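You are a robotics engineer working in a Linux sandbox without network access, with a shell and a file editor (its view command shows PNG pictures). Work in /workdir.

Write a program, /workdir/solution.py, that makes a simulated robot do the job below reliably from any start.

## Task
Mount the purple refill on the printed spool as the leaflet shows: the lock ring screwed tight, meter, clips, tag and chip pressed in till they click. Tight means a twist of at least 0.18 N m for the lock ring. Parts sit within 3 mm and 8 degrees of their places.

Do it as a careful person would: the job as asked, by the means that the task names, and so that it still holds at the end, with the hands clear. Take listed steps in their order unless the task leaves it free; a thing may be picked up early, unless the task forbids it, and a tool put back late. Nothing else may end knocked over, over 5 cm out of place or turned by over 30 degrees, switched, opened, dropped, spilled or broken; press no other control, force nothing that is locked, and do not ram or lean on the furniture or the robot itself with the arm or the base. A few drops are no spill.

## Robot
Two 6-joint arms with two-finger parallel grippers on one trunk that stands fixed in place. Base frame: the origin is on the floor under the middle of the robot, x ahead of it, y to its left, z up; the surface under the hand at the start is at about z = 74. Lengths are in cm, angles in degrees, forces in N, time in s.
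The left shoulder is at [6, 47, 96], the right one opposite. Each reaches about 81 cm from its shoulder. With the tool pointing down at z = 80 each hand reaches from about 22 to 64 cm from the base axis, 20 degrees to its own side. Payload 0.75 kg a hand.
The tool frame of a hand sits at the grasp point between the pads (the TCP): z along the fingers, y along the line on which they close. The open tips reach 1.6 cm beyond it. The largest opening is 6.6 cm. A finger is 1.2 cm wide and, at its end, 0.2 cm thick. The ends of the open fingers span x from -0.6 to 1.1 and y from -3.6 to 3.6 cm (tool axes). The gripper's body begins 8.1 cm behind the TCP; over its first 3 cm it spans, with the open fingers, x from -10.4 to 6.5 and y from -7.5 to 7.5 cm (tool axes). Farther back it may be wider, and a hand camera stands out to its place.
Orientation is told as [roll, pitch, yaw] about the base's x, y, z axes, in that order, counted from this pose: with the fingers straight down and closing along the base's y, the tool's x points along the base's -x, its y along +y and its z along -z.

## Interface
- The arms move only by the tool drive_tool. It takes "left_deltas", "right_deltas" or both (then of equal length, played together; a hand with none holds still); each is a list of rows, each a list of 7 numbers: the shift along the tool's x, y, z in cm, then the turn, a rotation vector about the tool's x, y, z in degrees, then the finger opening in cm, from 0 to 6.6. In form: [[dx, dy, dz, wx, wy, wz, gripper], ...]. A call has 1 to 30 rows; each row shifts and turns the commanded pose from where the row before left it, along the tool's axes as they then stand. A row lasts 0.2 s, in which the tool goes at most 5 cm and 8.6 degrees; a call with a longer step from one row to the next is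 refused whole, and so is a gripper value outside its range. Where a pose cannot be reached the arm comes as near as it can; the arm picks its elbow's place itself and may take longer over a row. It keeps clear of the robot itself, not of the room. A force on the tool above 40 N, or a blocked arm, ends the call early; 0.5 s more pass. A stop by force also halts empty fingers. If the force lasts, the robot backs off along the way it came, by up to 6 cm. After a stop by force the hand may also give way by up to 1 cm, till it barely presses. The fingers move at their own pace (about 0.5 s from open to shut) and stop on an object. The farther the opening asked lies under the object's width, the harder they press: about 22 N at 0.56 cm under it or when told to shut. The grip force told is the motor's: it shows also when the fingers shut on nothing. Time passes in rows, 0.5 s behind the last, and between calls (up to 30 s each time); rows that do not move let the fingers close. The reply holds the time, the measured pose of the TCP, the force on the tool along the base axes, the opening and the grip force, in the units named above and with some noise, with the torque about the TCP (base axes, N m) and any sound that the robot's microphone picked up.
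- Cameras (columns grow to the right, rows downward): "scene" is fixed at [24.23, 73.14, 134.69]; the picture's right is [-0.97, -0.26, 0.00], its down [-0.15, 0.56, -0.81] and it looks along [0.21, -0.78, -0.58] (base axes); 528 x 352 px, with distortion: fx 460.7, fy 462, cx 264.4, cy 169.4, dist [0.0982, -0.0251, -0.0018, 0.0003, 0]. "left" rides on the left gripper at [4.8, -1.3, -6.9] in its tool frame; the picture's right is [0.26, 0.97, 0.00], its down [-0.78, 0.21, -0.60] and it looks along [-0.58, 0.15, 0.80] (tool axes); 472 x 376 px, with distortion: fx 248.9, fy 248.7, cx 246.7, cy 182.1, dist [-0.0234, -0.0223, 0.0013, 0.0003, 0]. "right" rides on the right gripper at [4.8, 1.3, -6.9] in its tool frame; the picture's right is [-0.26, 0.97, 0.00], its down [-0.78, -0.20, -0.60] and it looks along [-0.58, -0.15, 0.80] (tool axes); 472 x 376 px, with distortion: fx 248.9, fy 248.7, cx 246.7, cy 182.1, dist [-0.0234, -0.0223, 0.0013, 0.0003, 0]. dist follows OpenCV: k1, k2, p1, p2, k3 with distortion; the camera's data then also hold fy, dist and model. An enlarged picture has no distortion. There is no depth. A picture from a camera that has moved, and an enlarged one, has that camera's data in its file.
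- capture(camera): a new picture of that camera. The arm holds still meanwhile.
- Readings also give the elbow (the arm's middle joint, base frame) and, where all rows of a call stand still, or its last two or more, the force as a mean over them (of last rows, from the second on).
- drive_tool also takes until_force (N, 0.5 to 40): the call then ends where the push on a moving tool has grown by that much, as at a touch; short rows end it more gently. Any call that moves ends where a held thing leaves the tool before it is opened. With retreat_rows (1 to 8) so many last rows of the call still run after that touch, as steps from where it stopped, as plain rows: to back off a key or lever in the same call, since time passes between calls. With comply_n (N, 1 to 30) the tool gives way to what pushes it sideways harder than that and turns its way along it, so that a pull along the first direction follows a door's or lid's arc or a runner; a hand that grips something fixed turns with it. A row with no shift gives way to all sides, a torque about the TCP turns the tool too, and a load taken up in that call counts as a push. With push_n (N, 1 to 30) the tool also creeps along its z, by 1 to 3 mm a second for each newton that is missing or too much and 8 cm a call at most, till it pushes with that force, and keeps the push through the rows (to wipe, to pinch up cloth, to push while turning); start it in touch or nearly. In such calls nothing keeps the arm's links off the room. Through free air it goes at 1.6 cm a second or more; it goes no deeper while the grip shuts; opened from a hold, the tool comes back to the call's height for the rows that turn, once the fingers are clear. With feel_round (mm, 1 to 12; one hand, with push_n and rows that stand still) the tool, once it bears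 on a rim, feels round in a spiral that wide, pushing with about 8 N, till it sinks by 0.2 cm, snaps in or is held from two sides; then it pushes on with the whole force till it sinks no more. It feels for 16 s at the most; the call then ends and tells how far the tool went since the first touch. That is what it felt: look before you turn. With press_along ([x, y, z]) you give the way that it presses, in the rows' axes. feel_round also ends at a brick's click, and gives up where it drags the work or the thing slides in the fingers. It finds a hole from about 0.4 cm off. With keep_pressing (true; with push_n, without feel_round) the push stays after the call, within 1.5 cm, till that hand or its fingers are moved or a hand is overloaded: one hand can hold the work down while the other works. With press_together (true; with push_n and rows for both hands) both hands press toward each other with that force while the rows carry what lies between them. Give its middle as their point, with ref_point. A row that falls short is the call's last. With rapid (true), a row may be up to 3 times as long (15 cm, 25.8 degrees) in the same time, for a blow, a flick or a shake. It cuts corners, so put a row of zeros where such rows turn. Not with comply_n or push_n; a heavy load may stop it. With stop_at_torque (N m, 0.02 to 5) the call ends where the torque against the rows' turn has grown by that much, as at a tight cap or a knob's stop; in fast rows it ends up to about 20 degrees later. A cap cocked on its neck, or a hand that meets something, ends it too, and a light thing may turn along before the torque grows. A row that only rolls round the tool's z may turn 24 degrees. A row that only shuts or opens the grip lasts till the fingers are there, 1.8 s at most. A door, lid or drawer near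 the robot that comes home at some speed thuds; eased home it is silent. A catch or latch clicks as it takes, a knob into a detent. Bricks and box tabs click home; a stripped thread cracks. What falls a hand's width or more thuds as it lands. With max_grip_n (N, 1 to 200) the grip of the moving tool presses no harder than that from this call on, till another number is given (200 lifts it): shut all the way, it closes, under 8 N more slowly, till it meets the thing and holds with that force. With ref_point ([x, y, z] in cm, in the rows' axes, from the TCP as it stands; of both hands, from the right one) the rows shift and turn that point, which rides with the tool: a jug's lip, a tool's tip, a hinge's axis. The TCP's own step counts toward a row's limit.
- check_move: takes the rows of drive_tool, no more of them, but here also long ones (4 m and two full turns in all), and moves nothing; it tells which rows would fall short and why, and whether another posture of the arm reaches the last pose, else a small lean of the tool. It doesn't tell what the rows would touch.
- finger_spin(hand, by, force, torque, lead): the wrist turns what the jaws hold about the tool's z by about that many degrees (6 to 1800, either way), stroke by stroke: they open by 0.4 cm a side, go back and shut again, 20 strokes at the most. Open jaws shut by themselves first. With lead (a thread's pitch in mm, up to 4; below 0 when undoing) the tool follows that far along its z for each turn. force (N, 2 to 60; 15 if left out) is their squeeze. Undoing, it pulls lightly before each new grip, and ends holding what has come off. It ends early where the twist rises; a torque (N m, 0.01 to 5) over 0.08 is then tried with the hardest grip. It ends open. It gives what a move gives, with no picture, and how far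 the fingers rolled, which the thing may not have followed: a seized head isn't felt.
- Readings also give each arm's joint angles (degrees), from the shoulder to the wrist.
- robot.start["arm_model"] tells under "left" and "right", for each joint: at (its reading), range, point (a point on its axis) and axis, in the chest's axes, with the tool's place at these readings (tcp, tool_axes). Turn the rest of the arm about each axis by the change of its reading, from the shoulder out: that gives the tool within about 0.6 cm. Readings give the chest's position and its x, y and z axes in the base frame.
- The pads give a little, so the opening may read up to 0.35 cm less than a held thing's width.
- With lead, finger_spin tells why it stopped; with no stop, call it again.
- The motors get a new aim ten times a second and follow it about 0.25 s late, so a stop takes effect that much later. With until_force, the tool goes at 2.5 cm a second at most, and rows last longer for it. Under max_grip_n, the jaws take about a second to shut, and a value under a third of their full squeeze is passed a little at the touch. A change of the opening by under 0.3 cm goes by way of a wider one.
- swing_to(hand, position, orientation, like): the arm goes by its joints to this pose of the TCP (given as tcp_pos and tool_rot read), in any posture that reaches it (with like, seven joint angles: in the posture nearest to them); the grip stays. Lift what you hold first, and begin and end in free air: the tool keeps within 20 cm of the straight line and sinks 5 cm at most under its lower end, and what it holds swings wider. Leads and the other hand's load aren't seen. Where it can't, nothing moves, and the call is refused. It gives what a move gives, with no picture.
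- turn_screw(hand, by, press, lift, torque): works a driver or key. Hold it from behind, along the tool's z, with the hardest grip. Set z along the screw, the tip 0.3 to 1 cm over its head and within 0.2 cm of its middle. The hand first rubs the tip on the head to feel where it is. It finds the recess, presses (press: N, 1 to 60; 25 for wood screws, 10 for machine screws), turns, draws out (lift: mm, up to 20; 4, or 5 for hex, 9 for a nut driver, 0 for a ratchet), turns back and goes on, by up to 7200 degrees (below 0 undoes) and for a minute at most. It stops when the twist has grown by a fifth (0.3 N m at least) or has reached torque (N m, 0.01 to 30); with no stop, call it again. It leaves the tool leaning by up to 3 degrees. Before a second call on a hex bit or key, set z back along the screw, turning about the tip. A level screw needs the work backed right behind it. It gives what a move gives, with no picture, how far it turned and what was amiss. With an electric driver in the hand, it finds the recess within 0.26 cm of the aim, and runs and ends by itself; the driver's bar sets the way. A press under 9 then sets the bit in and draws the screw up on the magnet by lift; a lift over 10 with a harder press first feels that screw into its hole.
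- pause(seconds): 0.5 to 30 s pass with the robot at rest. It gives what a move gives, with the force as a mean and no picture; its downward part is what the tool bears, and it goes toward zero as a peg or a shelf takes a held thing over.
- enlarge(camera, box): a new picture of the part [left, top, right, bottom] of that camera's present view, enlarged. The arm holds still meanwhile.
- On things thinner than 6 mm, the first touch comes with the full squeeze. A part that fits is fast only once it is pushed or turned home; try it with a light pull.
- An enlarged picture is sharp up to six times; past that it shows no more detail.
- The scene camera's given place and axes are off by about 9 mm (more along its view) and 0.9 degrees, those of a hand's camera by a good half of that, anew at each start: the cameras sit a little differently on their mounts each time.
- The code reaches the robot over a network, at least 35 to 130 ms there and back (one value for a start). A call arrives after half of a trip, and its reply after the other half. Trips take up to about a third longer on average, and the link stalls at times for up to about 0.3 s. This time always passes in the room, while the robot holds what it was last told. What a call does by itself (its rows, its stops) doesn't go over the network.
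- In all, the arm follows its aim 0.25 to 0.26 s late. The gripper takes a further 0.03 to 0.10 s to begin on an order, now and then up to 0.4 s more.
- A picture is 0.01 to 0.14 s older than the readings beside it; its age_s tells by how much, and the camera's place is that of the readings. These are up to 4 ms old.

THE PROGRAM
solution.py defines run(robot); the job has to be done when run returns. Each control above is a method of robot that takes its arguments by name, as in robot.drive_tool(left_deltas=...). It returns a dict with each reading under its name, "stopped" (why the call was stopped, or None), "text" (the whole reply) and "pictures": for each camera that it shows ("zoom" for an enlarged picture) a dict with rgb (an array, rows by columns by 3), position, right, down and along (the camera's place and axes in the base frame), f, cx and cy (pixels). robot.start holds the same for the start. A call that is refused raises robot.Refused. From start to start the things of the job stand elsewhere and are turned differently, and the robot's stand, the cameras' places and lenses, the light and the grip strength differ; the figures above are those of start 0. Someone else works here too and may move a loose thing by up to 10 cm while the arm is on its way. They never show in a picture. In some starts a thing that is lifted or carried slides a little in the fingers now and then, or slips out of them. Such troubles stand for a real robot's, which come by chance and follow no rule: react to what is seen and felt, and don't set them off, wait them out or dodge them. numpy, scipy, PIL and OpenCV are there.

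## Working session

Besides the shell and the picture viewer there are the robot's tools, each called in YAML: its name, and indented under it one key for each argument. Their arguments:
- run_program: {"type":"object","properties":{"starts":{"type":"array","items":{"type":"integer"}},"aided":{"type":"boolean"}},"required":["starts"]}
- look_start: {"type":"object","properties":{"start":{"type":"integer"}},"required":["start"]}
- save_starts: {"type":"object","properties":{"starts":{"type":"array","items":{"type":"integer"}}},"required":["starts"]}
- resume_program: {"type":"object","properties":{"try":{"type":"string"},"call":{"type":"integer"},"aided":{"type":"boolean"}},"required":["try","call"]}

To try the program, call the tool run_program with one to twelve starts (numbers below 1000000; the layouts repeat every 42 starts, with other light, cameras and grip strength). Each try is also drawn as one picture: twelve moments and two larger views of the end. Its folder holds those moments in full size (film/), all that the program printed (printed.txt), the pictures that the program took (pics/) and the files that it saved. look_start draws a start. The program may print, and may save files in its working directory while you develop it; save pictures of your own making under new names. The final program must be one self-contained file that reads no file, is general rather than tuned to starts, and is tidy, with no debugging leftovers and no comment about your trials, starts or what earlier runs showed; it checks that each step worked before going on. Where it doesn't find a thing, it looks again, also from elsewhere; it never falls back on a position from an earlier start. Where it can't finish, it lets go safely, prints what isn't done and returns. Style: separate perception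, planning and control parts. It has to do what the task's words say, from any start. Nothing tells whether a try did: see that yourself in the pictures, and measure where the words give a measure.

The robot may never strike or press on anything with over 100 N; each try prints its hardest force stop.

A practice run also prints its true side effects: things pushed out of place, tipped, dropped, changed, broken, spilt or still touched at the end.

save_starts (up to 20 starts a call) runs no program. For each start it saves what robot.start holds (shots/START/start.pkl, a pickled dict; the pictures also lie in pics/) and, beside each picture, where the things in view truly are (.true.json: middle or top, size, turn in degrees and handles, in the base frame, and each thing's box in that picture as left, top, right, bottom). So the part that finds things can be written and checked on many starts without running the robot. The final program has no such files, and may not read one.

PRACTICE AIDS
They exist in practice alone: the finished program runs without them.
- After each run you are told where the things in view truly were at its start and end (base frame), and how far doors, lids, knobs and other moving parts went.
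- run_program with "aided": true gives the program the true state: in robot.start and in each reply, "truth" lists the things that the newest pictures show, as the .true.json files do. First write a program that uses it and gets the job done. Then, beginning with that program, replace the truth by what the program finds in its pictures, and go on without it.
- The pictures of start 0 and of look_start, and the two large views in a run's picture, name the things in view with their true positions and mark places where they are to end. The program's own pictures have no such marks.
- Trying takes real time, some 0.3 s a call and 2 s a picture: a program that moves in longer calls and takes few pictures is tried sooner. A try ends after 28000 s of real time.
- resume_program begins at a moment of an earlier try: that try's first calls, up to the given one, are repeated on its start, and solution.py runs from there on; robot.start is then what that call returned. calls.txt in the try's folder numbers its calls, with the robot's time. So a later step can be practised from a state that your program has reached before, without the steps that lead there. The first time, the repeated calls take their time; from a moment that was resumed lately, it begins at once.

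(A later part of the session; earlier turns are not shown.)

View /tmp/m.png

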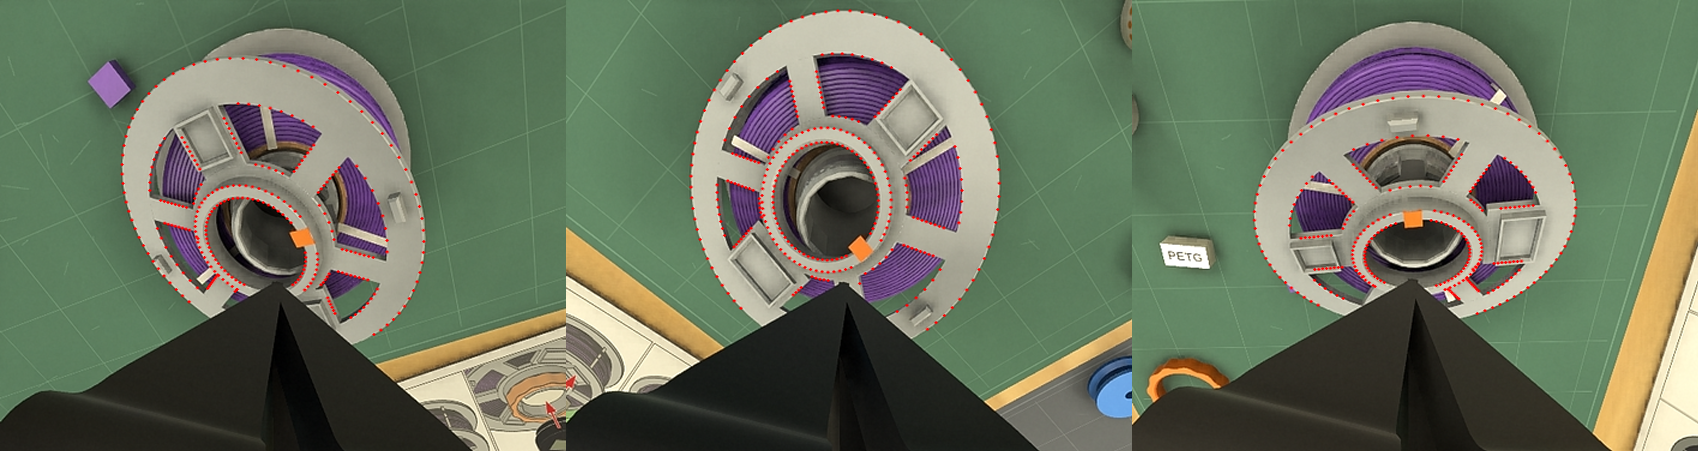

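```bash
cd /workdir; ls; wc -l src/*.py; cat src/80_job.py
```

```text
dev
pics
runs
shots
solution.py
src
start0
    7 src/00_head.py
  162 src/10_geometry.py
   23 src/15_constants.py
  260 src/20_edges.py
  184 src/25_models.py
  123 src/27_finding.py
   66 src/30_calibration.py
  326 src/40_planning.py
  146 src/50_arm.py
  269 src/70_handling.py
  318 src/80_job.py
 1884 total


# ======================================================================
# Control: looking over the table, and calibrating the arms.
# ======================================================================

def require(things, *parts):
    for part in parts:
        if not any(thing.part is part and thing.sure for thing in things):
            raise Trouble(f"the {part.name} is nowhere to be seen")


class Scout:
    """Finds things with the cameras of both hands."""

    # x, y, height over the table, heading, tilt
    STATIONS = {"left": ((29, 10, 29, -10, -8), (42, 12, 28, -10, 12), (42, 36, 29, -10, 12), (28, 36, 30, -10, -8)),
                "right": ((29, -12, 29, 10, -8), (42, -12, 28, 10, 12))}
    DETOURS = (np.eye(4), shift(2, 6, -3) @ turn("z", 35), shift(2, -6, -3) @ turn("z", -35))
    # distance from the shoulder, swing round it, height over the table, heading
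    POSTURES = ((40, 0, 30, 0), (50, -12, 18, 50), (54, 0, 16, 100), (50, 12, 18, -50), (40, 16, 20, -30),
                (30, 0, 28, 0), (40, -16, 20, 30), (46, 0, 22, -90))

    def __init__(self, hands, layout):
        self.hands, self.layout = hands, layout
        self.calibrated = False

    def overviews(self, detour):
        """Go from station to station, giving the hand and its picture at each."""
        for hand in self.hands:
            self.clear_for(hand)
            for x, y, height, heading, tilt in self.STATIONS[hand.arm.hand]:
                hand.arm.grip = WIDE_OPEN
                station = shift(x, y, self.layout.table + height) @ detour @ tool_down(heading, tilt)
                hand.travel(drawn_in(hand.arm, station))
                yield hand, hand.arm.photograph()

    def clear_for(self, hand):
        for other in self.hands:
            if other is not hand:
                other.park()

    def survey(self, things, wanted):
        """Look over the table for those things that are in doubt; again and from elsewhere while a wanted part hides."""
        ground, with_ground = False, self.calibrated and not len(self.layout.spots)
        for faint, detour in product((False, True), self.DETOURS):
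            if not Counter(wanted) - Counter(thing.part for thing in things if thing.sure):
                return
            for hand, picture in self.overviews(detour):
                ground = ground | ground_in(picture, self.layout.table)
                for thing in things:
                    if not thing.sure:
                        self.identify(hand, picture, thing, faint)
                if all(thing.sure for thing in things) and not with_ground:
                    return
            if with_ground:
                self.layout.set_ground(*ground)

    def identify(self, hand, overview, thing, faint):
        """Look closely wherever the overview shows the thing's mark, until it is found."""
        part, foot = thing.look, self.layout.table + thing.level
        known = [other for other in self.layout.things if other.sure]
        for spot in spots_of(overview.behind(known), part.mark, foot, faint)[:3]:
            picture = hand.arm.photograph(spot, part.radius + 1.5).behind(known)
            guess = upright(*spot[:2], foot, 0 if thing.place is None else yaw_of(thing.place))
            fit = self.recognise(picture, part, guess, thing.handled and thing.level == 0)
            if fit.support > TELLING and fit.coverage > 0.55 and self.beats_look_alike(picture, part, guess, fit):
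                return self.layout.move(thing, fit.place)

    def beats_look_alike(self, picture, part, guess, fit):
        if part not in LOOK_ALIKE:
            return True
        rival = self.recognise(picture, LOOK_ALIKE[part], guess, False)
        return rival.coverage > 0.4 and rival.support < fit.support - 0.08

    def recognise(self, picture, part, guess, may_lean):
        foot = guess[2, 3]
        if self.calibrated:
            fit = find_upright(picture, part, guess, foot, 1.0, 180)
        else:
            fit = find_free(picture, part, guess, 1.0, 180)
        if may_lean and fit.support < TELLING:
            return find_leaning(picture, part, guess)
        return replace(fit, place=stood_up(picture, part, fit.place, foot))

    def calibrate(self):
        """Calibrate both arms by sighting the two plates from many postures."""
        plates = [thing for thing in self.layout.spool + self.layout.loose if thing.part in (HUB, FLANGE)]
        self.survey(plates, [HUB, FLANGE])
        require(plates, HUB, FLANGE)
        calibration = Calibration([hand.arm for hand in self.hands])
        for hand in self.hands:
            self.clear_for(hand)
            for count, tool in enumerate(self.postures(hand.arm, plates)):
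                hand.arm.grip = 3.0 if count % 2 else WIDE_OPEN
                hand.travel(tool)
                if count < 4:
                    self.sight_fingers(calibration, hand.arm)
                for plate in plates:
                    self.sight_plate(calibration, hand, plate, 3 if count else 5)
                calibration.solve()
                self.layout.table = calibration.table
                for plate in calibration.landmarks:
                    plate.place = calibration.place_of(plate)
            if not calibration.is_sound(hand.arm):
                raise Trouble(f"the sightings of the {hand.arm.hand} camera do not agree")
        self.calibrated = True
        self.layout.doubt_all()

    def postures(self, arm, plates):
        middle = min((plate.place[:3, 3] for plate in plates), key=lambda p: np.linalg.norm(p - arm.chain.shoulder))
        ahead = outward(arm, middle)
        for distance, swing, height, heading in self.POSTURES:
            x, y, _ = arm.chain.shoulder + apply(turn("z", ahead + swing), [distance, 0, 0])
            tool = arm.aimed(shift(max(x, 26), y, self.layout.table + height) @ tool_down(ahead + heading), middle)
            if np.isfinite(strain(arm, tool[None]) + self.layout.crowding(arm, shift(z=-4) @ tool[None], WIDE_OPEN)):
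                yield tool

    def sight_fingers(self, calibration, arm):
        mount, support = fit_mount(arm, arm.photograph(apply(arm.tool, TIP), arm.opening / 2 + 1))
        if support > TELLING:
            calibration.add_mount(arm, mount)
            calibration.solve()

    def sight_plate(self, calibration, hand, plate, reach):
        if view_of(self.layout, hand.arm, hand.arm.tool, plate) > 0.55:
            picture = hand.picture_of(plate, reach)
            fit = find_free(picture, plate.part, plate.place, reach, 15)
            if fit.support > TELLING and fit.coverage > 0.55:
                calibration.add_sighting(picture, plate, fit.place)


# ======================================================================
# Control: the job, step by step.
# ======================================================================

class Job:
    ATTEMPTS = 6

    def __init__(self, robot):
        self.robot, self.layout = robot, Layout()
        self.arms = [Arm(robot, hand) for hand in HANDS]
        self.hands = {arm: Hand(arm, self.layout) for arm in self.arms}
        self.scout = Scout(list(self.hands.values()), self.layout)

    def steps(self):
        yield "the calibration", self.scout.calibrate, ()
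        yield "the hub", self.stand_hub, ()
        for seat in SEATS:
            yield f"the {seat.part.name}", self.mount, (seat,)
            if seat.part is RING:
                yield "screwing the lock ring tight", self.tighten, ()

    def run(self):
        steps = list(self.steps())
        while steps and self.succeeds(*steps[0]):
            print(f"Done: {steps.pop(0)[0]}.")
        self.succeeds("clearing the hands", self.clear_hands, ())
        print("Not done: " + ", ".join(name for name, _, _ in steps) + "." if steps else "The refill is mounted.")

    def succeeds(self, name, step, arguments):
        """Try a step until it works; after any trouble the hands are freed and everything is looked for anew."""
        for _ in range(self.ATTEMPTS):
            try:
                self.free_hands()
                step(*arguments)
                return True
            except (Trouble, self.robot.Refused) as trouble:
                print(f"Trouble with {name}: {trouble}.")
                self.layout.doubt_all()
        return False

    def free_hands(self):
        """Set down what a hand still holds."""
        for hand in self.hands.values():
            if hand.held in self.layout.spool[1:]:
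                hand.release()
            elif hand.held:
                hand.put_down()

    def clear_hands(self):
        for arm, hand in self.hands.items():
            arm.grip = WIDE_OPEN
            hand.park()

    def survey(self, *parts):
        """Make sure of where the spool is, and look for these loose parts if they are in doubt."""
        layout, top = self.layout, self.layout.mounted(HUB, COIL, FLANGE)
        was_sure = top.sure
        self.scout.survey([top, *sorted(layout.loose, key=lambda thing: -thing.part.radius)], [top.part, *parts])
        require([top], top.part)
        if not was_sure and top is not layout.hub:
            self.spool_hand().inspect_spool(180)

    def hand_for(self, arm):
        self.scout.clear_for(self.hands[arm])
        return self.hands[arm]

    def nearest_arm(self, spot):
        return min(self.arms, key=lambda arm: np.hypot(*(spot - arm.chain.shoulder[:2])))

    def spool_hand(self):
        return self.hand_for(self.nearest_arm(self.layout.hub.middle[:2]))

    def feasible(self, thing, plan):
        """The best transfer that `plan` makes with a planner and that the robot can carry out; None if there is none."""
        for _ in range(12):
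            transfer = plan(Planner(self.layout, self.arms, thing))
            if transfer is None:
                break
            arm = self.hand_for(transfer.arm).arm
            tools = transfer.tool_for(thing.place), transfer.goal @ transfer.grasp
            barred = [(arm, tool, np.inf) for tool in tools if not arm.can_reach(tool)]
            if not barred:
                return transfer
            self.layout.shunned += barred
        return None

    def shift_thing(self, thing, transfer):
        hand = self.hands[transfer.arm]
        hand.take(thing, transfer)
        hand.put_down(transfer.goal)

    def set_aside(self, thing):
        """Move a thing to a free spot, if possible to one where the hand that works on the spool can take it."""
        worker = self.nearest_arm(self.layout.reserved[self.layout.hub])
        onward = {arm: 0 if arm is worker else 3 for arm in self.arms}
        transfer = self.feasible(thing, lambda planner: planner.relay(onward)[0])
        if transfer is None:
            raise Trouble(f"there is no way to move the {thing.part.name}")
        self.shift_thing(thing, transfer)

    def make_room(self, thing, spot):
        self.layout.reserved[thing] = spot
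        for other in self.layout.in_the_way(thing, spot):
            self.set_aside(other)

    def hand_over(self, thing, goals, rise, steepest):
        """Pass a thing on until a hand can bring it to one of the goals; returns that last transfer."""
        for _ in range(4):
            transfer = self.feasible(thing, lambda planner: planner.plan(goals, rise, steepest))
            if transfer is None:
                transfer = Planner(self.layout.without_small_things(), self.arms, thing).plan(goals, rise, steepest)
                if transfer is None:
                    break
                self.make_room(thing, transfer.goal[:2, 3])
            elif transfer.final:
                return transfer
            else:
                self.shift_thing(thing, transfer)
        raise Trouble(f"no hand can bring the {thing.part.name} to its place")

    def stand_hub(self):
        """Stand the hub where a hand can work on it from straight above."""
        layout, hub = self.layout, self.layout.hub
        self.survey(*(thing.part for thing in layout.loose))
        site = choose_site(layout, self.arms)
        if np.hypot(*(hub.place[:2, 3] - site)) > 0.1:
            self.make_room(hub, site)
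            goals = [upright(*site, layout.table, yaw) for yaw in range(0, 360, 30)]
            self.shift_thing(hub, self.hand_over(hub, goals, 4, 55))

    def mount(self, seat):
        layout, base = self.layout, self.layout.mounted(seat.base)
        self.survey(seat.part)
        require(layout.loose, seat.part)
        layout.reserved = {layout.hub: layout.hub.place[:2, 3]}
        goals = [base.place @ pose_on_base for pose_on_base in seat.poses()]
        found = [thing for thing in layout.loose if thing.part is seat.part and thing.sure]
        thing = min(found, key=lambda thing: gap(thing.place, goals[0]))
        transfer = self.hand_over(thing, [shift(z=seat.end) @ goal for goal in goals], seat.entry - seat.end + 3, 26)
        hand, pose_on_base = self.hands[transfer.arm], inverse(base.place) @ shift(z=-seat.end) @ transfer.goal
        hand.take(thing, transfer)
        try:
            hand.mount(seat, base, pose_on_base)
        except Slip:
            if seat.clicks or gap(hand.arm.tool, base.place) > PLATE_RADIUS:
                raise
        self.confirm(hand, thing, seat, base, pose_on_base)

    def confirm(self, hand, thing, seat, base, pose_on_base):
        """Count a part to the spool if it has clicked or is seen on its seat, from one side or another."""
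        layout = self.layout
        if thing.part is RING:
            pose_on_base = shift(z=0.85) @ pose_on_base
        thing.place, thing.level = base.place @ pose_on_base, base.level + pose_on_base[2, 3]
        layout.loose.remove(thing)
        layout.spool.append(thing)
        for side in (0, 70, -70):
            with suppress(Trouble):
                hand.inspect_spool(side=side)
                place = hand.check_seat(thing, base.place @ pose_on_base, 0.5 if thing.part is RING else 0.3)
                if thing.part is not FLANGE:
                    thing.place = place
                return
        if not seat.clicks:
            layout.spool.remove(thing)
            layout.loose.append(thing)
            thing.level = 0.0
            raise Trouble(f"the {thing.part.name} is not on its seat")

    def tighten(self):
        self.survey()
        ring, flange = self.layout.mounted(RING), self.layout.mounted(FLANGE)
        hand = self.spool_hand()
        for _ in range(10):
            tight = hand.turn_ring(ring)
            height = max((inverse(flange.place) @ ring.place)[2, 3], RING_DOWN)
            hand.inspect_spool(180)
            ring.place = hand.check_seat(ring, flange.place @ shift(z=height), 0.5)
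            ring.level = ring.place[2, 3] - self.layout.table
            if tight and (inverse(flange.place) @ ring.place)[2, 3] < RING_DOWN + 0.4:
                return
        raise Trouble("the lock ring does not get tight")


def run(robot):
    Job(robot).run()
```

```bash
cd /workdir; cat src/70_handling.py
```

```text
# ======================================================================
# Control: taking, carrying and fitting one part, guided by the hand's camera.
# ======================================================================

class Trouble(Exception):
    """Something did not go as planned."""


class Slip(Trouble):
    """A part fell out of the fingers."""


class Hand:
    """What one hand does with the parts."""

    TIGHT = 0.33
    # outward from the shoulder, and across
    NUDGES = ((0, 0, 0), (0, 0, 0), (-0.12, 0, 0), (0, 0.12, 0), (0, -0.12, 0), (0.12, 0, 0))

    def __init__(self, arm, layout):
        self.arm, self.layout = arm, layout
        self.held = self.grip = self.hold = self.taken_from = None

    # Moving

    def go(self, tool, pace=4.0):
        self.check(self.arm.move(tool, pace))
        if np.abs(difference(tool, self.arm.tool) * Chain.LEVER).max() > 2.5:
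            raise Trouble("the hand did not get where it was sent")

    def check(self, stopped):
        """After a move: make sure that it ran to its end, and that the load is still in the fingers."""
        if self.held:
            if self.arm.squeeze < 5:
                self.arm.set_grip(0)
            if self.arm.opening < self.grip.width - 0.6:
                name, self.held = self.held.part.name, None
                raise Slip(f"the {name} slipped out of the fingers")
            self.held.place = self.arm.tool @ self.hold
        if stopped:
            raise Trouble(stopped)

    def travel(self, goal):
        """Go to a tool pose, over the things on the table."""
        for tool in way(self.layout, self.arm, goal, self.held):
            if np.abs(difference(tool, self.arm.tool) * Chain.LEVER).max() > 0.7 or self.arm.grip > self.arm.opening + 1:
                self.go(tool, 3.0 if self.held else 4.0)

    def rise(self, height):
        self.go(drawn_in(self.arm, shift(z=height) @ self.arm.tool), 1.0)

    def park(self):
        side = np.sign(self.arm.chain.shoulder[1])
        parked = shift(28, 38 * side, self.layout.table + 26) @ tool_down(-20 * side)
        if np.linalg.norm(difference(parked, self.arm.tool)) > 3:
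            self.travel(parked)

    def descend(self, goal, point, tolerance):
        """Come down to a tool pose, and bring a point of the tool to within this distance of its place."""
        arm = self.arm
        if arm.tool[2, 3] > goal[2, 3] + 0.9:
            self.go(shift(z=0.6) @ goal, 0.6)
        for _ in range(3):
            self.check(arm.settle(goal))
            if np.linalg.norm((apply(goal, point) - apply(arm.tool, point)) * [1, 1, 0.6]) < tolerance:
                break

    # Looking

    def picture_of(self, thing, margin):
        picture = self.arm.photograph(thing.middle, thing.part.radius + margin)
        return picture.behind([other for other in self.layout.things if other is not thing])

    def locate(self, thing, reach, swing=15, least=CONFIRMING):
        """Correct a thing's place from a picture; it may be this far and this much turned from where it was."""
        picture = self.picture_of(thing, reach + 0.3)
        if lean_of(thing.place) < 3:
            fit = find_upright(picture, thing.part, thing.place, self.layout.table + thing.level, reach, swing)
        else:
            fit = find_free(picture, thing.part, thing.place, reach, swing)
        if fit.support < least:
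            raise Trouble(f"the {thing.part.name} is not where it was")
        self.layout.move(thing, fit.place)

    def look_at(self, thing, heading):
        tool = choose_view(self.layout, self.arm, thing, heading)
        if tool is None:
            raise Trouble(f"there is no way to look at the {thing.part.name}")
        self.travel(tool)

    def inspect_spool(self, swing=15, side=0):
        face = self.layout.mounted(HUB, FLANGE)
        self.look_at(face, outward(self.arm, face.middle) + side)
        self.locate(face, 2.0, swing)

    def follow(self, base):
        """Correct the place of the part that the held one goes on, from what shows of it."""
        face = self.layout.mounted(HUB, FLANGE)
        for thing in {face: None, base: None}:
            fit = refine(self.picture_of(thing, 0.6), thing.part, thing.place, doubt(thing.part, 0.15, 0.05, 0.2, 0.7))
            if fit.support > USABLE and thing is face:
                self.layout.move(face, fit.place)
            elif fit.support > USABLE:
                thing.place = fit.place

    def check_hold(self):
        """Correct the held part's pose in the hand from a picture; it may have slid or swung in the fingers."""
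        thing, arm = self.held, self.arm
        fit = find_held(arm.photograph(thing.middle, thing.part.radius + 1.0), thing.part, arm.tool, self.hold)
        if fit.support > USABLE:
            thing.place, self.hold = fit.place, inverse(arm.tool) @ fit.place

    def check_seat(self, thing, seat, within):
        """Make sure that a thing sits on its seat, a pose in the base frame; the lock ring may have any yaw."""
        picture = self.picture_of(thing, 1.5)
        if thing.part is RING:
            seat = upright(*seat[:3, 3], yaw_of(search(picture, RING, seat, 0.6, yaw_turns(RING, 15, 3))))
        fit = refine(picture, thing.look, seat, doubt(thing.part, 0.2, 0.3, 2, 4))
        off = to_twist(inverse(seat) @ fit.place)
        if fit.support < USABLE or np.abs(off[:3]).max() > within or np.degrees(np.abs(off[3:])).max() > 7:
            raise Trouble(f"the {thing.part.name} is not on its seat")
        return fit.place

    # Taking and letting go

    def grab(self, thing, transfer):
        """Come down on a thing from just over it, and shut the fingers."""
        arm, grip = self.arm, transfer.grip
        arm.grip = opening = opening_for(grip, transfer.askew)
        self.travel(transfer.tool_for(thing.place @ shift(z=thing.part.height - grip.height + 1.2)))
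        self.locate(thing, 0.7)
        self.descend(transfer.tool_for(thing.place), TIP, 0.17)
        arm.set_grip(0)
        if not -0.5 < arm.opening - grip.width < 0.35:
            arm.set_grip(opening)
            raise Trouble(f"the fingers did not get hold of the {thing.part.name}")
        self.held, self.grip, self.taken_from = thing, grip, thing.place @ turn("z", transfer.askew)
        self.hold = inverse(arm.tool) @ self.taken_from
        self.hold[1, 3] = inverse(transfer.grasp)[1, 3]
        thing.place, thing.handled = arm.tool @ self.hold, True

    def take(self, thing, transfer):
        tool = transfer.tool_for(thing.place)
        self.layout.shunned.append((self.arm, tool, 3))
        self.arm.grip = WIDE_OPEN
        self.look_at(thing, np.degrees(np.arctan2(-tool[0, 1], tool[1, 1])))
        self.locate(thing, 1.5)
        self.grab(thing, transfer)
        self.check_hold()
        self.rise(2)
        self.check_hold()

    def release(self):
        """Open the fingers, and lift them clear of the part."""
        part, grip, self.held = self.held.part, self.grip, None
        self.arm.set_grip(min(grip.width + 1.0, WIDE_OPEN))
        self.rise(part.height - grip.height + 2)

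    def put_down(self, place=None):
        """Set the held part down at this place; without one, at the nearest that is free or back where it lay."""
        thing = self.held
        if place is None:
            place = choose_rest(self.layout, self.arm, thing, self.taken_from)
        self.travel(shift(z=1.6) @ place @ inverse(self.hold))
        self.check_hold()
        self.descend(shift(z=-0.05) @ place @ inverse(self.hold), self.hold[:3, 3], 0.25)
        thing.place, thing.level = place, 0.0
        self.release()
        self.locate(thing, 1.0)

    # Fitting

    def off_seat(self, base, pose_on_base):
        """How far the held part is beside its pose on the base, and how far over it."""
        x, y, height = (inverse(base.place @ pose_on_base) @ self.held.place)[:3, 3]
        return np.hypot(x, y), height

    def over(self, base, pose_on_base, height):
        """The tool pose that has the held part this high over its pose on the base."""
        return base.place @ shift(z=height) @ pose_on_base @ inverse(self.hold)

    def approach(self, base, pose_on_base, height):
        """Carry the held part to this height over its seat, and make sure that the spool is still there."""
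        face = self.layout.mounted(HUB, FLANGE)
        if self.held.part is COIL:
            self.travel(choose_peek(self.layout, self.arm, self.over(base, pose_on_base, height), self.held, face))
            self.locate(face, 1.5)
        self.travel(self.over(base, pose_on_base, height))
        self.check_hold()
        if self.held.part is not COIL:
            self.locate(face, 0.8, 0, least=USABLE)

    def align(self, base, pose_on_base, height):
        """Bring the held part to this height over its seat, and exactly in line with it."""
        self.check_hold()
        self.follow(base)
        self.descend(self.over(base, pose_on_base, height), self.hold[:3, 3], 0.11)

    def lower(self, base, pose_on_base, end):
        """Lower the held part in short steps to this height, or until it is held up."""
        start = self.off_seat(base, pose_on_base)[1]
        for height in np.linspace(start, end, int(abs(start - end) / 1.1) + 2)[1:]:
            goal = self.over(base, pose_on_base, height)
            self.go(goal, 0.25)
            if self.off_seat(base, pose_on_base)[1] > height + 0.25:
                self.check(self.arm.settle(goal))
            if self.off_seat(base, pose_on_base)[1] > height + 0.35:
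                break

    def has_entered(self, seat, base, pose_on_base, depth):
        beside, height = self.off_seat(base, pose_on_base)
        return beside < 0.3 and height < seat.entry - depth

    def slide_on(self, seat, base, pose_on_base):
        """Lower the held part onto or into the hub; returns whether it went down as far as it should."""
        self.lower(base, pose_on_base, seat.entry - 0.55)
        if not self.has_entered(seat, base, pose_on_base, 0.23):
            return False
        if seat.end < seat.entry - 1:
            self.lower(base, pose_on_base, seat.end)
        return self.off_seat(base, pose_on_base)[1] < seat.end + 0.45

    def press_in(self, seat, base, pose_on_base):
        """Press the held part onto its seat harder and harder; returns whether it clicked."""
        arm, clicks = self.arm, self.arm.clicks
        self.lower(base, pose_on_base, 0)
        rest = arm.aim
        for force in (6, 11, 16, 22):
            if arm.clicks == clicks and (force < 12 or self.has_entered(seat, base, pose_on_base, 0.15)):
                self.check(arm.lean(force, rest))
        if arm.aim is not rest:
            self.check(arm.steer([(rest, 0.3)]))
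        return arm.clicks > clicks

    def mount(self, seat, base, pose_on_base):
        """Put the held part on its seat and let go of it. If it catches on the rim, try again a hair to the side."""
        for nudge in self.NUDGES:
            self.approach(base, pose_on_base, seat.entry + 1.6)
            self.descend(self.over(base, pose_on_base, seat.entry + 0.7), self.hold[:3, 3], np.inf)
            aim = shift(*apply(turn("z", outward(self.arm, base.middle) - yaw_of(base.place)), nudge)) @ pose_on_base
            self.align(base, aim, seat.entry + 0.45)
            if (self.press_in if seat.clicks else self.slide_on)(seat, base, aim):
                return self.release()
            self.go(self.over(base, pose_on_base, seat.entry + 1.6), 0.5)
        raise Trouble(f"the {seat.part.name} does not go on")

    # Screwing

    def turn_ring(self, ring):
        """Take the ring anew and screw it down as far as the wrist turns; returns whether it is tight."""
        arm, grip = self.arm, RING.grips[0]
        ring.place = upright(*ring.place[:3, 3], yaw_of(ring.place))
        heading = round(wrap(outward(arm, ring.middle) + 140 - yaw_of(ring.place)) / 30) * 30
        self.grab(ring, Transfer(arm, grip, grasp_pose(RING, grip, heading, 0) @ shift(x=TIP[0]), ring.place))
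        clockwise = -np.sign(arm.chain.axes[5, 2])
        rest, push, twists = arm.aim.copy(), 4, [0, 0]
        self.check(arm.lean(push, rest))
        while min(twists[-2:]) < self.TIGHT and rest[5] * clockwise < np.radians(135):
            rest[5] += clockwise * np.radians(15 if twists[-1] > 0.12 else 30)
            self.check(arm.lean(push, rest, 3.0))
            twists.append(arm.twist)
            if 0.12 < arm.twist < self.TIGHT + 0.03:
                push = min(push + 4, 24)
        rest[5] = arm.joints[5]
        self.check(arm.steer([(rest, 0.5)]))
        self.release()
        return min(twists[-2:]) >= self.TIGHT
```

```bash
cd /workdir; cat src/00_head.py src/15_constants.py src/25_models.py src/27_finding.py
```

```text
"""Mounts a filament refill on a printed spool.

The order is the leaflet's: hub, coil, flange, lock ring, desiccant pod, meter,
two clips, tag and chip. The parts are found by their colours and then placed
exactly by fitting their edges to enlarged pictures of the hand cameras. The
two spool plates first serve as targets for calibrating both arms.
"""


# ======================================================================
# The hand and the parts, measured in their own frames. A part's origin is
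# the middle of its foot; the spool's x axis points through key and slot.
# ======================================================================

WIDE_OPEN = 6.6
TIP = np.array([0.2, 0.0, 1.6])
FINGER_FACES = np.array([[0, -1, -0.09, -0.12], [0, 0, 1, 1.66], [1, 0, 0.25, 1.17], [-1, 0, 0.36, 0.95], [0, 1, 0.45, 0.95]])

# The least step in colour that counts as an edge, and the share of a shape's edges that
# a picture has to bear out to tell a part, to confirm that it is there, and to correct its pose.
EDGE_STRENGTH = 3.0
TELLING, CONFIRMING, USABLE = 0.72, 0.6, 0.45

PLATE_RADIUS, PLATE_HEIGHT = 6.97, 0.35
HUB_HEIGHT, SHOULDER_HEIGHT = 7.1, 4.6
RING_DOWN = 1.25

FULL_SPAN = 60.58
TABLE, TRUNK_FRONT = 74.0, 14.0
NEAREST_LEAFLET, LEAFLET_SLOPE = 57.0, 0.36


# ======================================================================
# Perception: the parts' shapes.
# ======================================================================

@dataclass(frozen=True, eq=False)
class Grip:
    """Where the fingertips take a part: at these headings, this far above its foot and beside its axis."""
    headings: tuple
    width: float
    height: float
    offset: float = 0.0
    steepest: float = 55


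@dataclass(frozen=True, eq=False)
class Mark:
    """Seen from above at this height, one circle is richer in a colour than another, by this contrast at least."""
    colour: Callable
    height: float
    rich: float
    poor: float
    contrast: float


@dataclass(frozen=True, eq=False)
class Part:
    name: str
    edges: Callable          # the eye's place -> [(colour channel, edge)]
    body: tuple = ()         # tubes (inner radius, outer radius, foot, top); all but the first may hide its edges
    symmetry: int = 360      # the turn after which it looks the same; 0 if it is round
    mark: Mark = None
    grips: tuple = ()

    @property
    def radius(self):
        return max(tube[1] for tube in self.body)

    @property
    def height(self):
        return max(tube[3] for tube in self.body)


def plate_edges():
    z, edges = PLATE_HEIGHT, [arc(PLATE_RADIUS, PLATE_HEIGHT, count=90)]
    for start, end in ((-22, 22), (38, 72), (108, 142), (158, 202), (218, 245), (295, 322)):
        edges += [flipped(arc(5.57, z, start, end, 8)), arc(3.39, z, start + 5, end - 5, 5)]
    for angle, half in ((30, 0.6), (90, 1.1), (150, 0.6), (210, 0.6), (270, 1.8), (330, 0.6)):
        sides = np.r_[line([3.45, -half, z], [5.2, -half, z]), line([5.2, half, z], [3.45, half, z])]
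        edges.append(placed(turn("z", angle), sides))
    return np.concatenate(edges)


def hub_edges():
    """The plate, and the top of the neck; on its far side the thread's crest makes the outline."""
    z, plate = HUB_HEIGHT, plate_edges()
    slot = [line([1.95, 0.53, z], [2.13, 0.53, z], 7), line([2.13, -0.53, z], [1.95, -0.53, z], 7)]
    bore = [placed(turn("z", angle), line([1.97, 0.55, z], [1.97, -0.55, z], 3)) for angle in range(30, 360, 30)]
    rim, crest = arc(2.19, z, 17, 343, 44), arc(2.28, z - 0.12, 17, 343, 80)
    return lambda eye: [(pale, plate), (grey, np.concatenate([near_side(rim, eye), far_side(crest, eye), *slot, *bore]))]


def lobed_edge(z, count=96):
    edge = arc(1, z, count=count)
    angle = 12 * np.arctan2(edge[:, 1], edge[:, 0])[:, None]
    outward, along = edge[:, :3] * [1, 1, 0], edge[:, 3:]
    return np.c_[outward * (2.88 + 0.082 * np.cos(angle)) + [0, 0, z], along - 0.34 * np.sin(angle) * outward]


def fixed_edges(*edges):
    return lambda eye: edges


def block_edges(top_colour, side_colour, half_x, half_y, top, foot):
    upper, lower = rectangle(half_x, half_y, top, 12), rectangle(half_x, half_y, foot, 12)
    return lambda eye: [(top_colour, far_side(upper, eye)), (any_colour, near_side(upper, eye)),
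                        (side_colour, near_side(lower, eye))]


def near_side(edge, eye):
    return edge[facing(edge, eye)]


def far_side(edge, eye):
    return edge[~facing(edge, eye)]


def coil_edges(eye):
    return [(violet, far_side(arc(5.79, 4.13, count=90), eye)), (warm, np.r_[arc(3.0, 4.13), flipped(arc(2.69, 4.13))])]


def pod_edges(eye):
    return [(pale, np.r_[arc(1.85, 5.57), near_side(arc(1.85, 0.1), eye)])]


def meter_edges(eye):
    return [(pale, rectangle(1.3, 0.7, 1.73, 14)), (black, far_side(arc(2.23, 1.64, count=80), eye))]


def against_anything(part):
    """The part's shape for any light and background: its edges may step either way."""
    return replace(part, edges=lambda eye: [(any_colour, edge) for _, edge in part.edges(eye)])


def fingertips(opening):
    """The inner edges of both fingertips, about the middle between them."""
    y = opening / 2
    edge = np.r_[line([-1.2, -y - 0.19, -2], [-0.5, -y, 0], 20), line([-0.5, -y, 0], [0.5, -y, 0], 20)]
    return Part("fingers", fixed_edges((dark, np.r_[edge, flipped(edge * [1, -1, 1, 1, -1, 1])])))


ANY_WAY, ALONG, ACROSS = tuple(range(0, 360, 15)), (0, 180), (90, 270)
PLATE_MARK = Mark(pale, PLATE_HEIGHT, 6.3, 7.7, 0.2)

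HUB = Part("hub", hub_edges(),
           ((0, PLATE_RADIUS, 0, PLATE_HEIGHT), (1.9, 2.53, 0, SHOULDER_HEIGHT), (2.0, 2.2, 0, HUB_HEIGHT)),
           360, PLATE_MARK, (Grip(tuple(h for h in ANY_WAY if abs(wrap(h - 90, 180)) > 35), 4.45, 5.4),))
COIL = Part("coil", coil_edges, ((2.7, 5.8, 0, 4.2),), 0, Mark(violet, 4.13, 4.3, 2.0, 0.45),
            (Grip(ANY_WAY, 3.1, 3.2, 4.25, 33), Grip(ANY_WAY, 3.1, 3.2, -4.25, 33)))
FLANGE = Part("flange", fixed_edges((pale, np.r_[plate_edges(), arc(2.87, 1.09, 15, 345),
                                                 flipped(arc(2.345, 1.09, 15, 345))])),
              ((2.35, PLATE_RADIUS, 0, PLATE_HEIGHT), (2.35, 2.87, 0, 1.15)),
              360, PLATE_MARK, (Grip(tuple(h for h in ANY_WAY if abs(wrap(h, 180)) > 35), 5.75, 0.5),))
RING = Part("lock ring", fixed_edges((warm, np.r_[lobed_edge(1.17), flipped(arc(2.31, 1.12))])),
            ((2.3, 2.85, 0, 1.2),), 30, Mark(warm, 1.15, 2.6, 1.0, 0.4), (Grip(ANY_WAY[::2], 5.9, 0.4),))
POD = Part("pod", pod_edges, ((0, 1.85, 0, 5.7),), 0, Mark(pale, 5.6, 1.2, 2.5, 0.35), (Grip(ANY_WAY, 3.7, 4.6),))
METER = Part("meter", meter_edges, ((0, 2.25, 0, 1.7),), 180, Mark(pale, 1.7, 0.45, 1.85, 0.4),
             (Grip(ANY_WAY, 4.5, 1.15),))
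CLIP = Part("clip", block_edges(green, green, 0.595, 0.99, 1.27, 0), ((0, 1.1, 0, 1.3),), 180,
            Mark(green, 1.2, 0.45, 2.0, 0.21), (Grip(ALONG, 2.0, 0.5), Grip(ACROSS, 1.2, 0.5)))
TAG = Part("tag", block_edges(pale, any_colour, 1.3, 0.7, 1.21, 0.1), ((0, 1.4, 0, 1.2),), 180,
           Mark(pale, 1.2, 0.45, 2.0, 0.45), (Grip(ALONG, 1.4, 0.6), Grip(ACROSS, 2.6, 0.6)))
CHIP = Part("chip", block_edges(violet, violet, 0.7, 0.7, 1.19, 0.08), ((0, 0.9, 0, 1.2),), 90,
            Mark(violet, 1.2, 0.35, 2.0, 0.35), (Grip(ALONG + ACROSS, 1.4, 0.6),))
LOOK_ALIKE = {HUB: FLANGE, FLANGE: HUB, METER: TAG, TAG: METER}
LOOK_ON_SPOOL = {COIL: replace(COIL, body=(*COIL.body, (0, 2.4, 0, HUB_HEIGHT - PLATE_HEIGHT))),
                 FLANGE: replace(FLANGE, edges=fixed_edges((pale, plate_edges())), body=(FLANGE.body[0], (0, 2.95, 0, 2.5))),
                 POD: replace(POD, edges=fixed_edges((pale, arc(1.745, 5.7))))}


@dataclass(frozen=True, eq=False)
class Seat:
    """Where a part belongs on another. It meets that one `entry` over the seat and is let go `end` over it."""
    part: Part
    base: Part
    origin: tuple
    entry: float
    end: float = 0.0
    clicks: bool = False

    def poses(self):
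        return [upright(*self.origin, yaw) for yaw in range(0, 360, self.part.symmetry or 15)]


SEATS = (
    Seat(COIL, HUB, (0, 0, PLATE_HEIGHT), 6.75, 3.8),
    Seat(FLANGE, HUB, (0, 0, SHOULDER_HEIGHT), 2.5, -0.1),
    Seat(RING, HUB, (0, 0, SHOULDER_HEIGHT + RING_DOWN), 1.25, 0.7),
    Seat(POD, HUB, (0, 0, 0.4), 6.7, 2.4),
    Seat(METER, FLANGE, (0, 0, 1.65), 0.85, clicks=True),
    Seat(CLIP, FLANGE, (6.29, 0, 0.39), 0.53, clicks=True),
    Seat(CLIP, FLANGE, (-6.29, 0, 0.39), 0.53, clicks=True),
    Seat(TAG, FLANGE, (0, -4.57, 0.42), 0.4, clicks=True),
    Seat(CHIP, FLANGE, (0, 4.59, 0.42), 0.4, clicks=True),
)


@dataclass(eq=False)
class Thing:
    part: Part
    place: np.ndarray = None     # where it was last seen
    level: float = 0.0           # how far over the table its foot is
    sure: bool = False           # whether it can be taken to be still there
    handled: bool = False        # whether it has been in the fingers, so that it may lie askew

    @property
    def look(self):
        """The part's shape, without what the spool covers or shades of it."""
        return LOOK_ON_SPOOL.get(self.part, self.part) if self.level else self.part

    @property
    def middle(self):
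        return apply(self.place, [0, 0, self.part.height / 2])


# ======================================================================
# Perception: finding the parts and the mat.
# ======================================================================

CELL = 0.25
GRID = np.dstack(np.meshgrid(np.arange(14, 78, CELL), np.arange(-42, 64, CELL), indexing="ij"))


def from_above(picture, height):
    """The picture's logarithmic colours laid out on the grid at this height, and which cells it shows."""
    points = apply(inverse(picture.camera), np.dstack([GRID, np.full(GRID.shape[:2], height)]))
    pixels = picture.pixels(points)
    colours = np.log(cv2.GaussianBlur(picture.rgb, (0, 0), 0.8) + 10)
    laid = cv2.remap(colours, pixels.astype(np.float32), None, cv2.INTER_LINEAR, borderMode=cv2.BORDER_REPLICATE)
    return cv2.GaussianBlur(laid, (0, 0), 0.8), picture.holds(pixels)


def on_circle(image, radius):
    """For each cell, the values on a circle round it."""
    steps = np.round(arc(radius / CELL, 0, count=12)[:, :2]).astype(int)
    return np.array([np.roll(image, step, (0, 1)) for step in steps])


def spots_of(picture, mark, foot, faint):
    """The points that show a mark on a part with its foot at this height, the clearest first.

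    A faint mark need only show weakly, or to some sides, as on a part that lies off the mat.
    """
    laid, shown = from_above(picture, foot + mark.height)
    rich, poor = (on_circle(mark.colour(laid), radius) / mark.contrast for radius in (mark.rich, mark.poor))
    contrast = shown * (3 * np.tanh(rich - poor).mean(0) if faint else np.sort(rich, 0)[3] - np.sort(poor, 0)[10])
    peaks = (contrast > 1) & (contrast == cv2.dilate(contrast, np.ones((13, 13))))
    points = np.c_[GRID[peaks], np.full(peaks.sum(), foot + mark.height)][np.argsort(-contrast[peaks])]
    return points[~picture.hides(apply(inverse(picture.camera), points))]


def ground_in(picture, table):
    """The cells in which the picture shows the green of the mat, and those in which it shows bare wood."""
    laid, shown = from_above(picture, table)
    return shown & [laid[..., 1] - np.maximum(laid[..., 0], laid[..., 2]) > 0.15, warm(laid) > 0.6]


def whole_mat(cells):
    """The rectangle that spans the rows and columns rich in these cells."""
    rows, columns = (np.flatnonzero(count > count.max() / 3) for count in (cells.sum(1), cells.sum(0)))
    mat = np.zeros(cells.shape, np.uint8)
    mat[rows[0]:rows[-1] + 1, columns[0]:columns[-1] + 1] = 1
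    return mat


def free_depth(mat, wood):
    """For each y along the mat, the x up to which the table behind it is bare."""
    bare = cv2.morphologyEx(mat | wood, cv2.MORPH_CLOSE, np.ones((5, 5))) | np.maximum.accumulate(mat[::-1])[::-1]
    columns = np.flatnonzero(mat.any(0))[16:-16]
    depth = (GRID[..., 0] * np.cumprod(bare, 0)).max(0)[columns]
    return GRID[0, columns, 1], cv2.erode(depth, np.ones((21, 1))).ravel() - 0.5


def doubt(part, across, height, lean, yaw):
    """How far a fit may move a part from its guess; a round part keeps its yaw."""
    return [across, across, height, lean, lean, yaw if part.symmetry else 0.01]


def yaw_turns(part, swing, step=5):
    swing = min(swing, part.symmetry / 2) // step * step
    return [turn("z", yaw) for yaw in np.arange(-swing, swing + 1, step)]


def stood_up(picture, part, place, foot):
    """The upright pose with its foot at this height that shows in the picture where this one does."""
    top = picture.ground(picture.project(apply(place, [0, 0, part.mark.height])), foot + part.mark.height)
    return upright(*top[:2], foot, yaw_of(place))


def refine_either_way(picture, part, place, spread, swing):
    """Refine a pose. A plate looks much the same after half a turn, so it is tried that way too if it may be so."""
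    yaws = (0, 180) if min(swing, part.symmetry / 2) >= 180 else (0,)
    return max((refine(picture, part, place @ turn("z", yaw), spread) for yaw in yaws), key=lambda fit: fit.support)


def find_upright(picture, part, guess, foot, reach, swing):
    """Fit a part that stands at a known height, within this distance and yaw of the guess."""
    place = upright(*guess[:2, 3], foot, yaw_of(guess))
    scales = (0.92, 0.96, 1, 1.04, 1.08) if reach > 2 else (1,)
    place = stood_up(picture, part, search(picture, part, place, reach, yaw_turns(part, swing), scales), foot)
    place = stood_up(picture, part, search(picture, part, place, 0.3, yaw_turns(part, min(swing, 4), 2)), foot)
    return refine_either_way(picture, part, place, doubt(part, 0.5, 0.2, 0.5, np.clip(swing, 0.5, 5)), swing)


def find_free(picture, part, guess, reach, swing):
    """Fit a part whose height and lean are in doubt as well."""
    place = search(picture, part, guess, reach, yaw_turns(part, swing))
    place = search(picture, part, place, reach, yaw_turns(part, 6, 3), np.arange(0.88, 1.13, 0.03))
    return refine_either_way(picture, part, place, doubt(part, 1, 1, 5, 5), swing)


def find_fallen(picture, part, guess, reach, highest):
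    """Fit a part that has fallen near the guess on the table, and may lie askew on other things, up to this high."""
    fits, spread, reaches = [], doubt(part, 1, 1, 8, 8), (0.5, 0.3, 0.2, 0.12, 0.08, 0.05, 0.05)
    for lean, side in [(0, 0), *product((11,), range(0, 360, 60)), *product((22, 33), range(0, 360, 36))]:
        tipped = turn("z", side) @ turn("x", lean) @ turn("z", -side)
        lowest = part.radius * np.sin(np.radians(lean))
        turns = [shift(z=height) @ tipped @ yaw for height in np.arange(lowest, highest, 1.0)
                 for yaw in yaw_turns(part, 30 if part.radius > 2.5 else 90, 10)]
        fits.append(refine(picture, part, search(picture, part, guess, reach, turns), spread, reaches))
    return find_free(picture, part, max(fits, key=lambda fit: fit.support * (fit.coverage > 0.5)).place, 0.5, 180)


def find_held(picture, part, tool, hold):
    """Fit a part in the fingers. It keeps its hold unless it has clearly slid or swung there."""
    shape, spread, fine = against_anything(part), doubt(part, 0.1, 0.1, 2, 2), (0.1, 0.05, 0.05)
    best = refine(picture, shape, tool @ hold, spread, fine)
    needed = max(best.support + 0.12, CONFIRMING)
    for swing in range(-24, 25, 4) if best.support < 0.85 else ():
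        swung = tool @ shift(*TIP) @ turn("y", swing) @ shift(*-TIP) @ hold
        slides = [inverse(swung) @ shift(z=-drop) @ swung for drop in np.arange(-0.5, 1.1, 0.1)]
        guess = search(picture, shape, swung, 0.08 * part.radius, slides)
        fit = refine(picture, shape, guess, spread, (0.05 * part.radius,) + fine)
        if fit.support - abs(swing) / 150 > needed:
            best, needed = fit, fit.support - abs(swing) / 150
    return best
```

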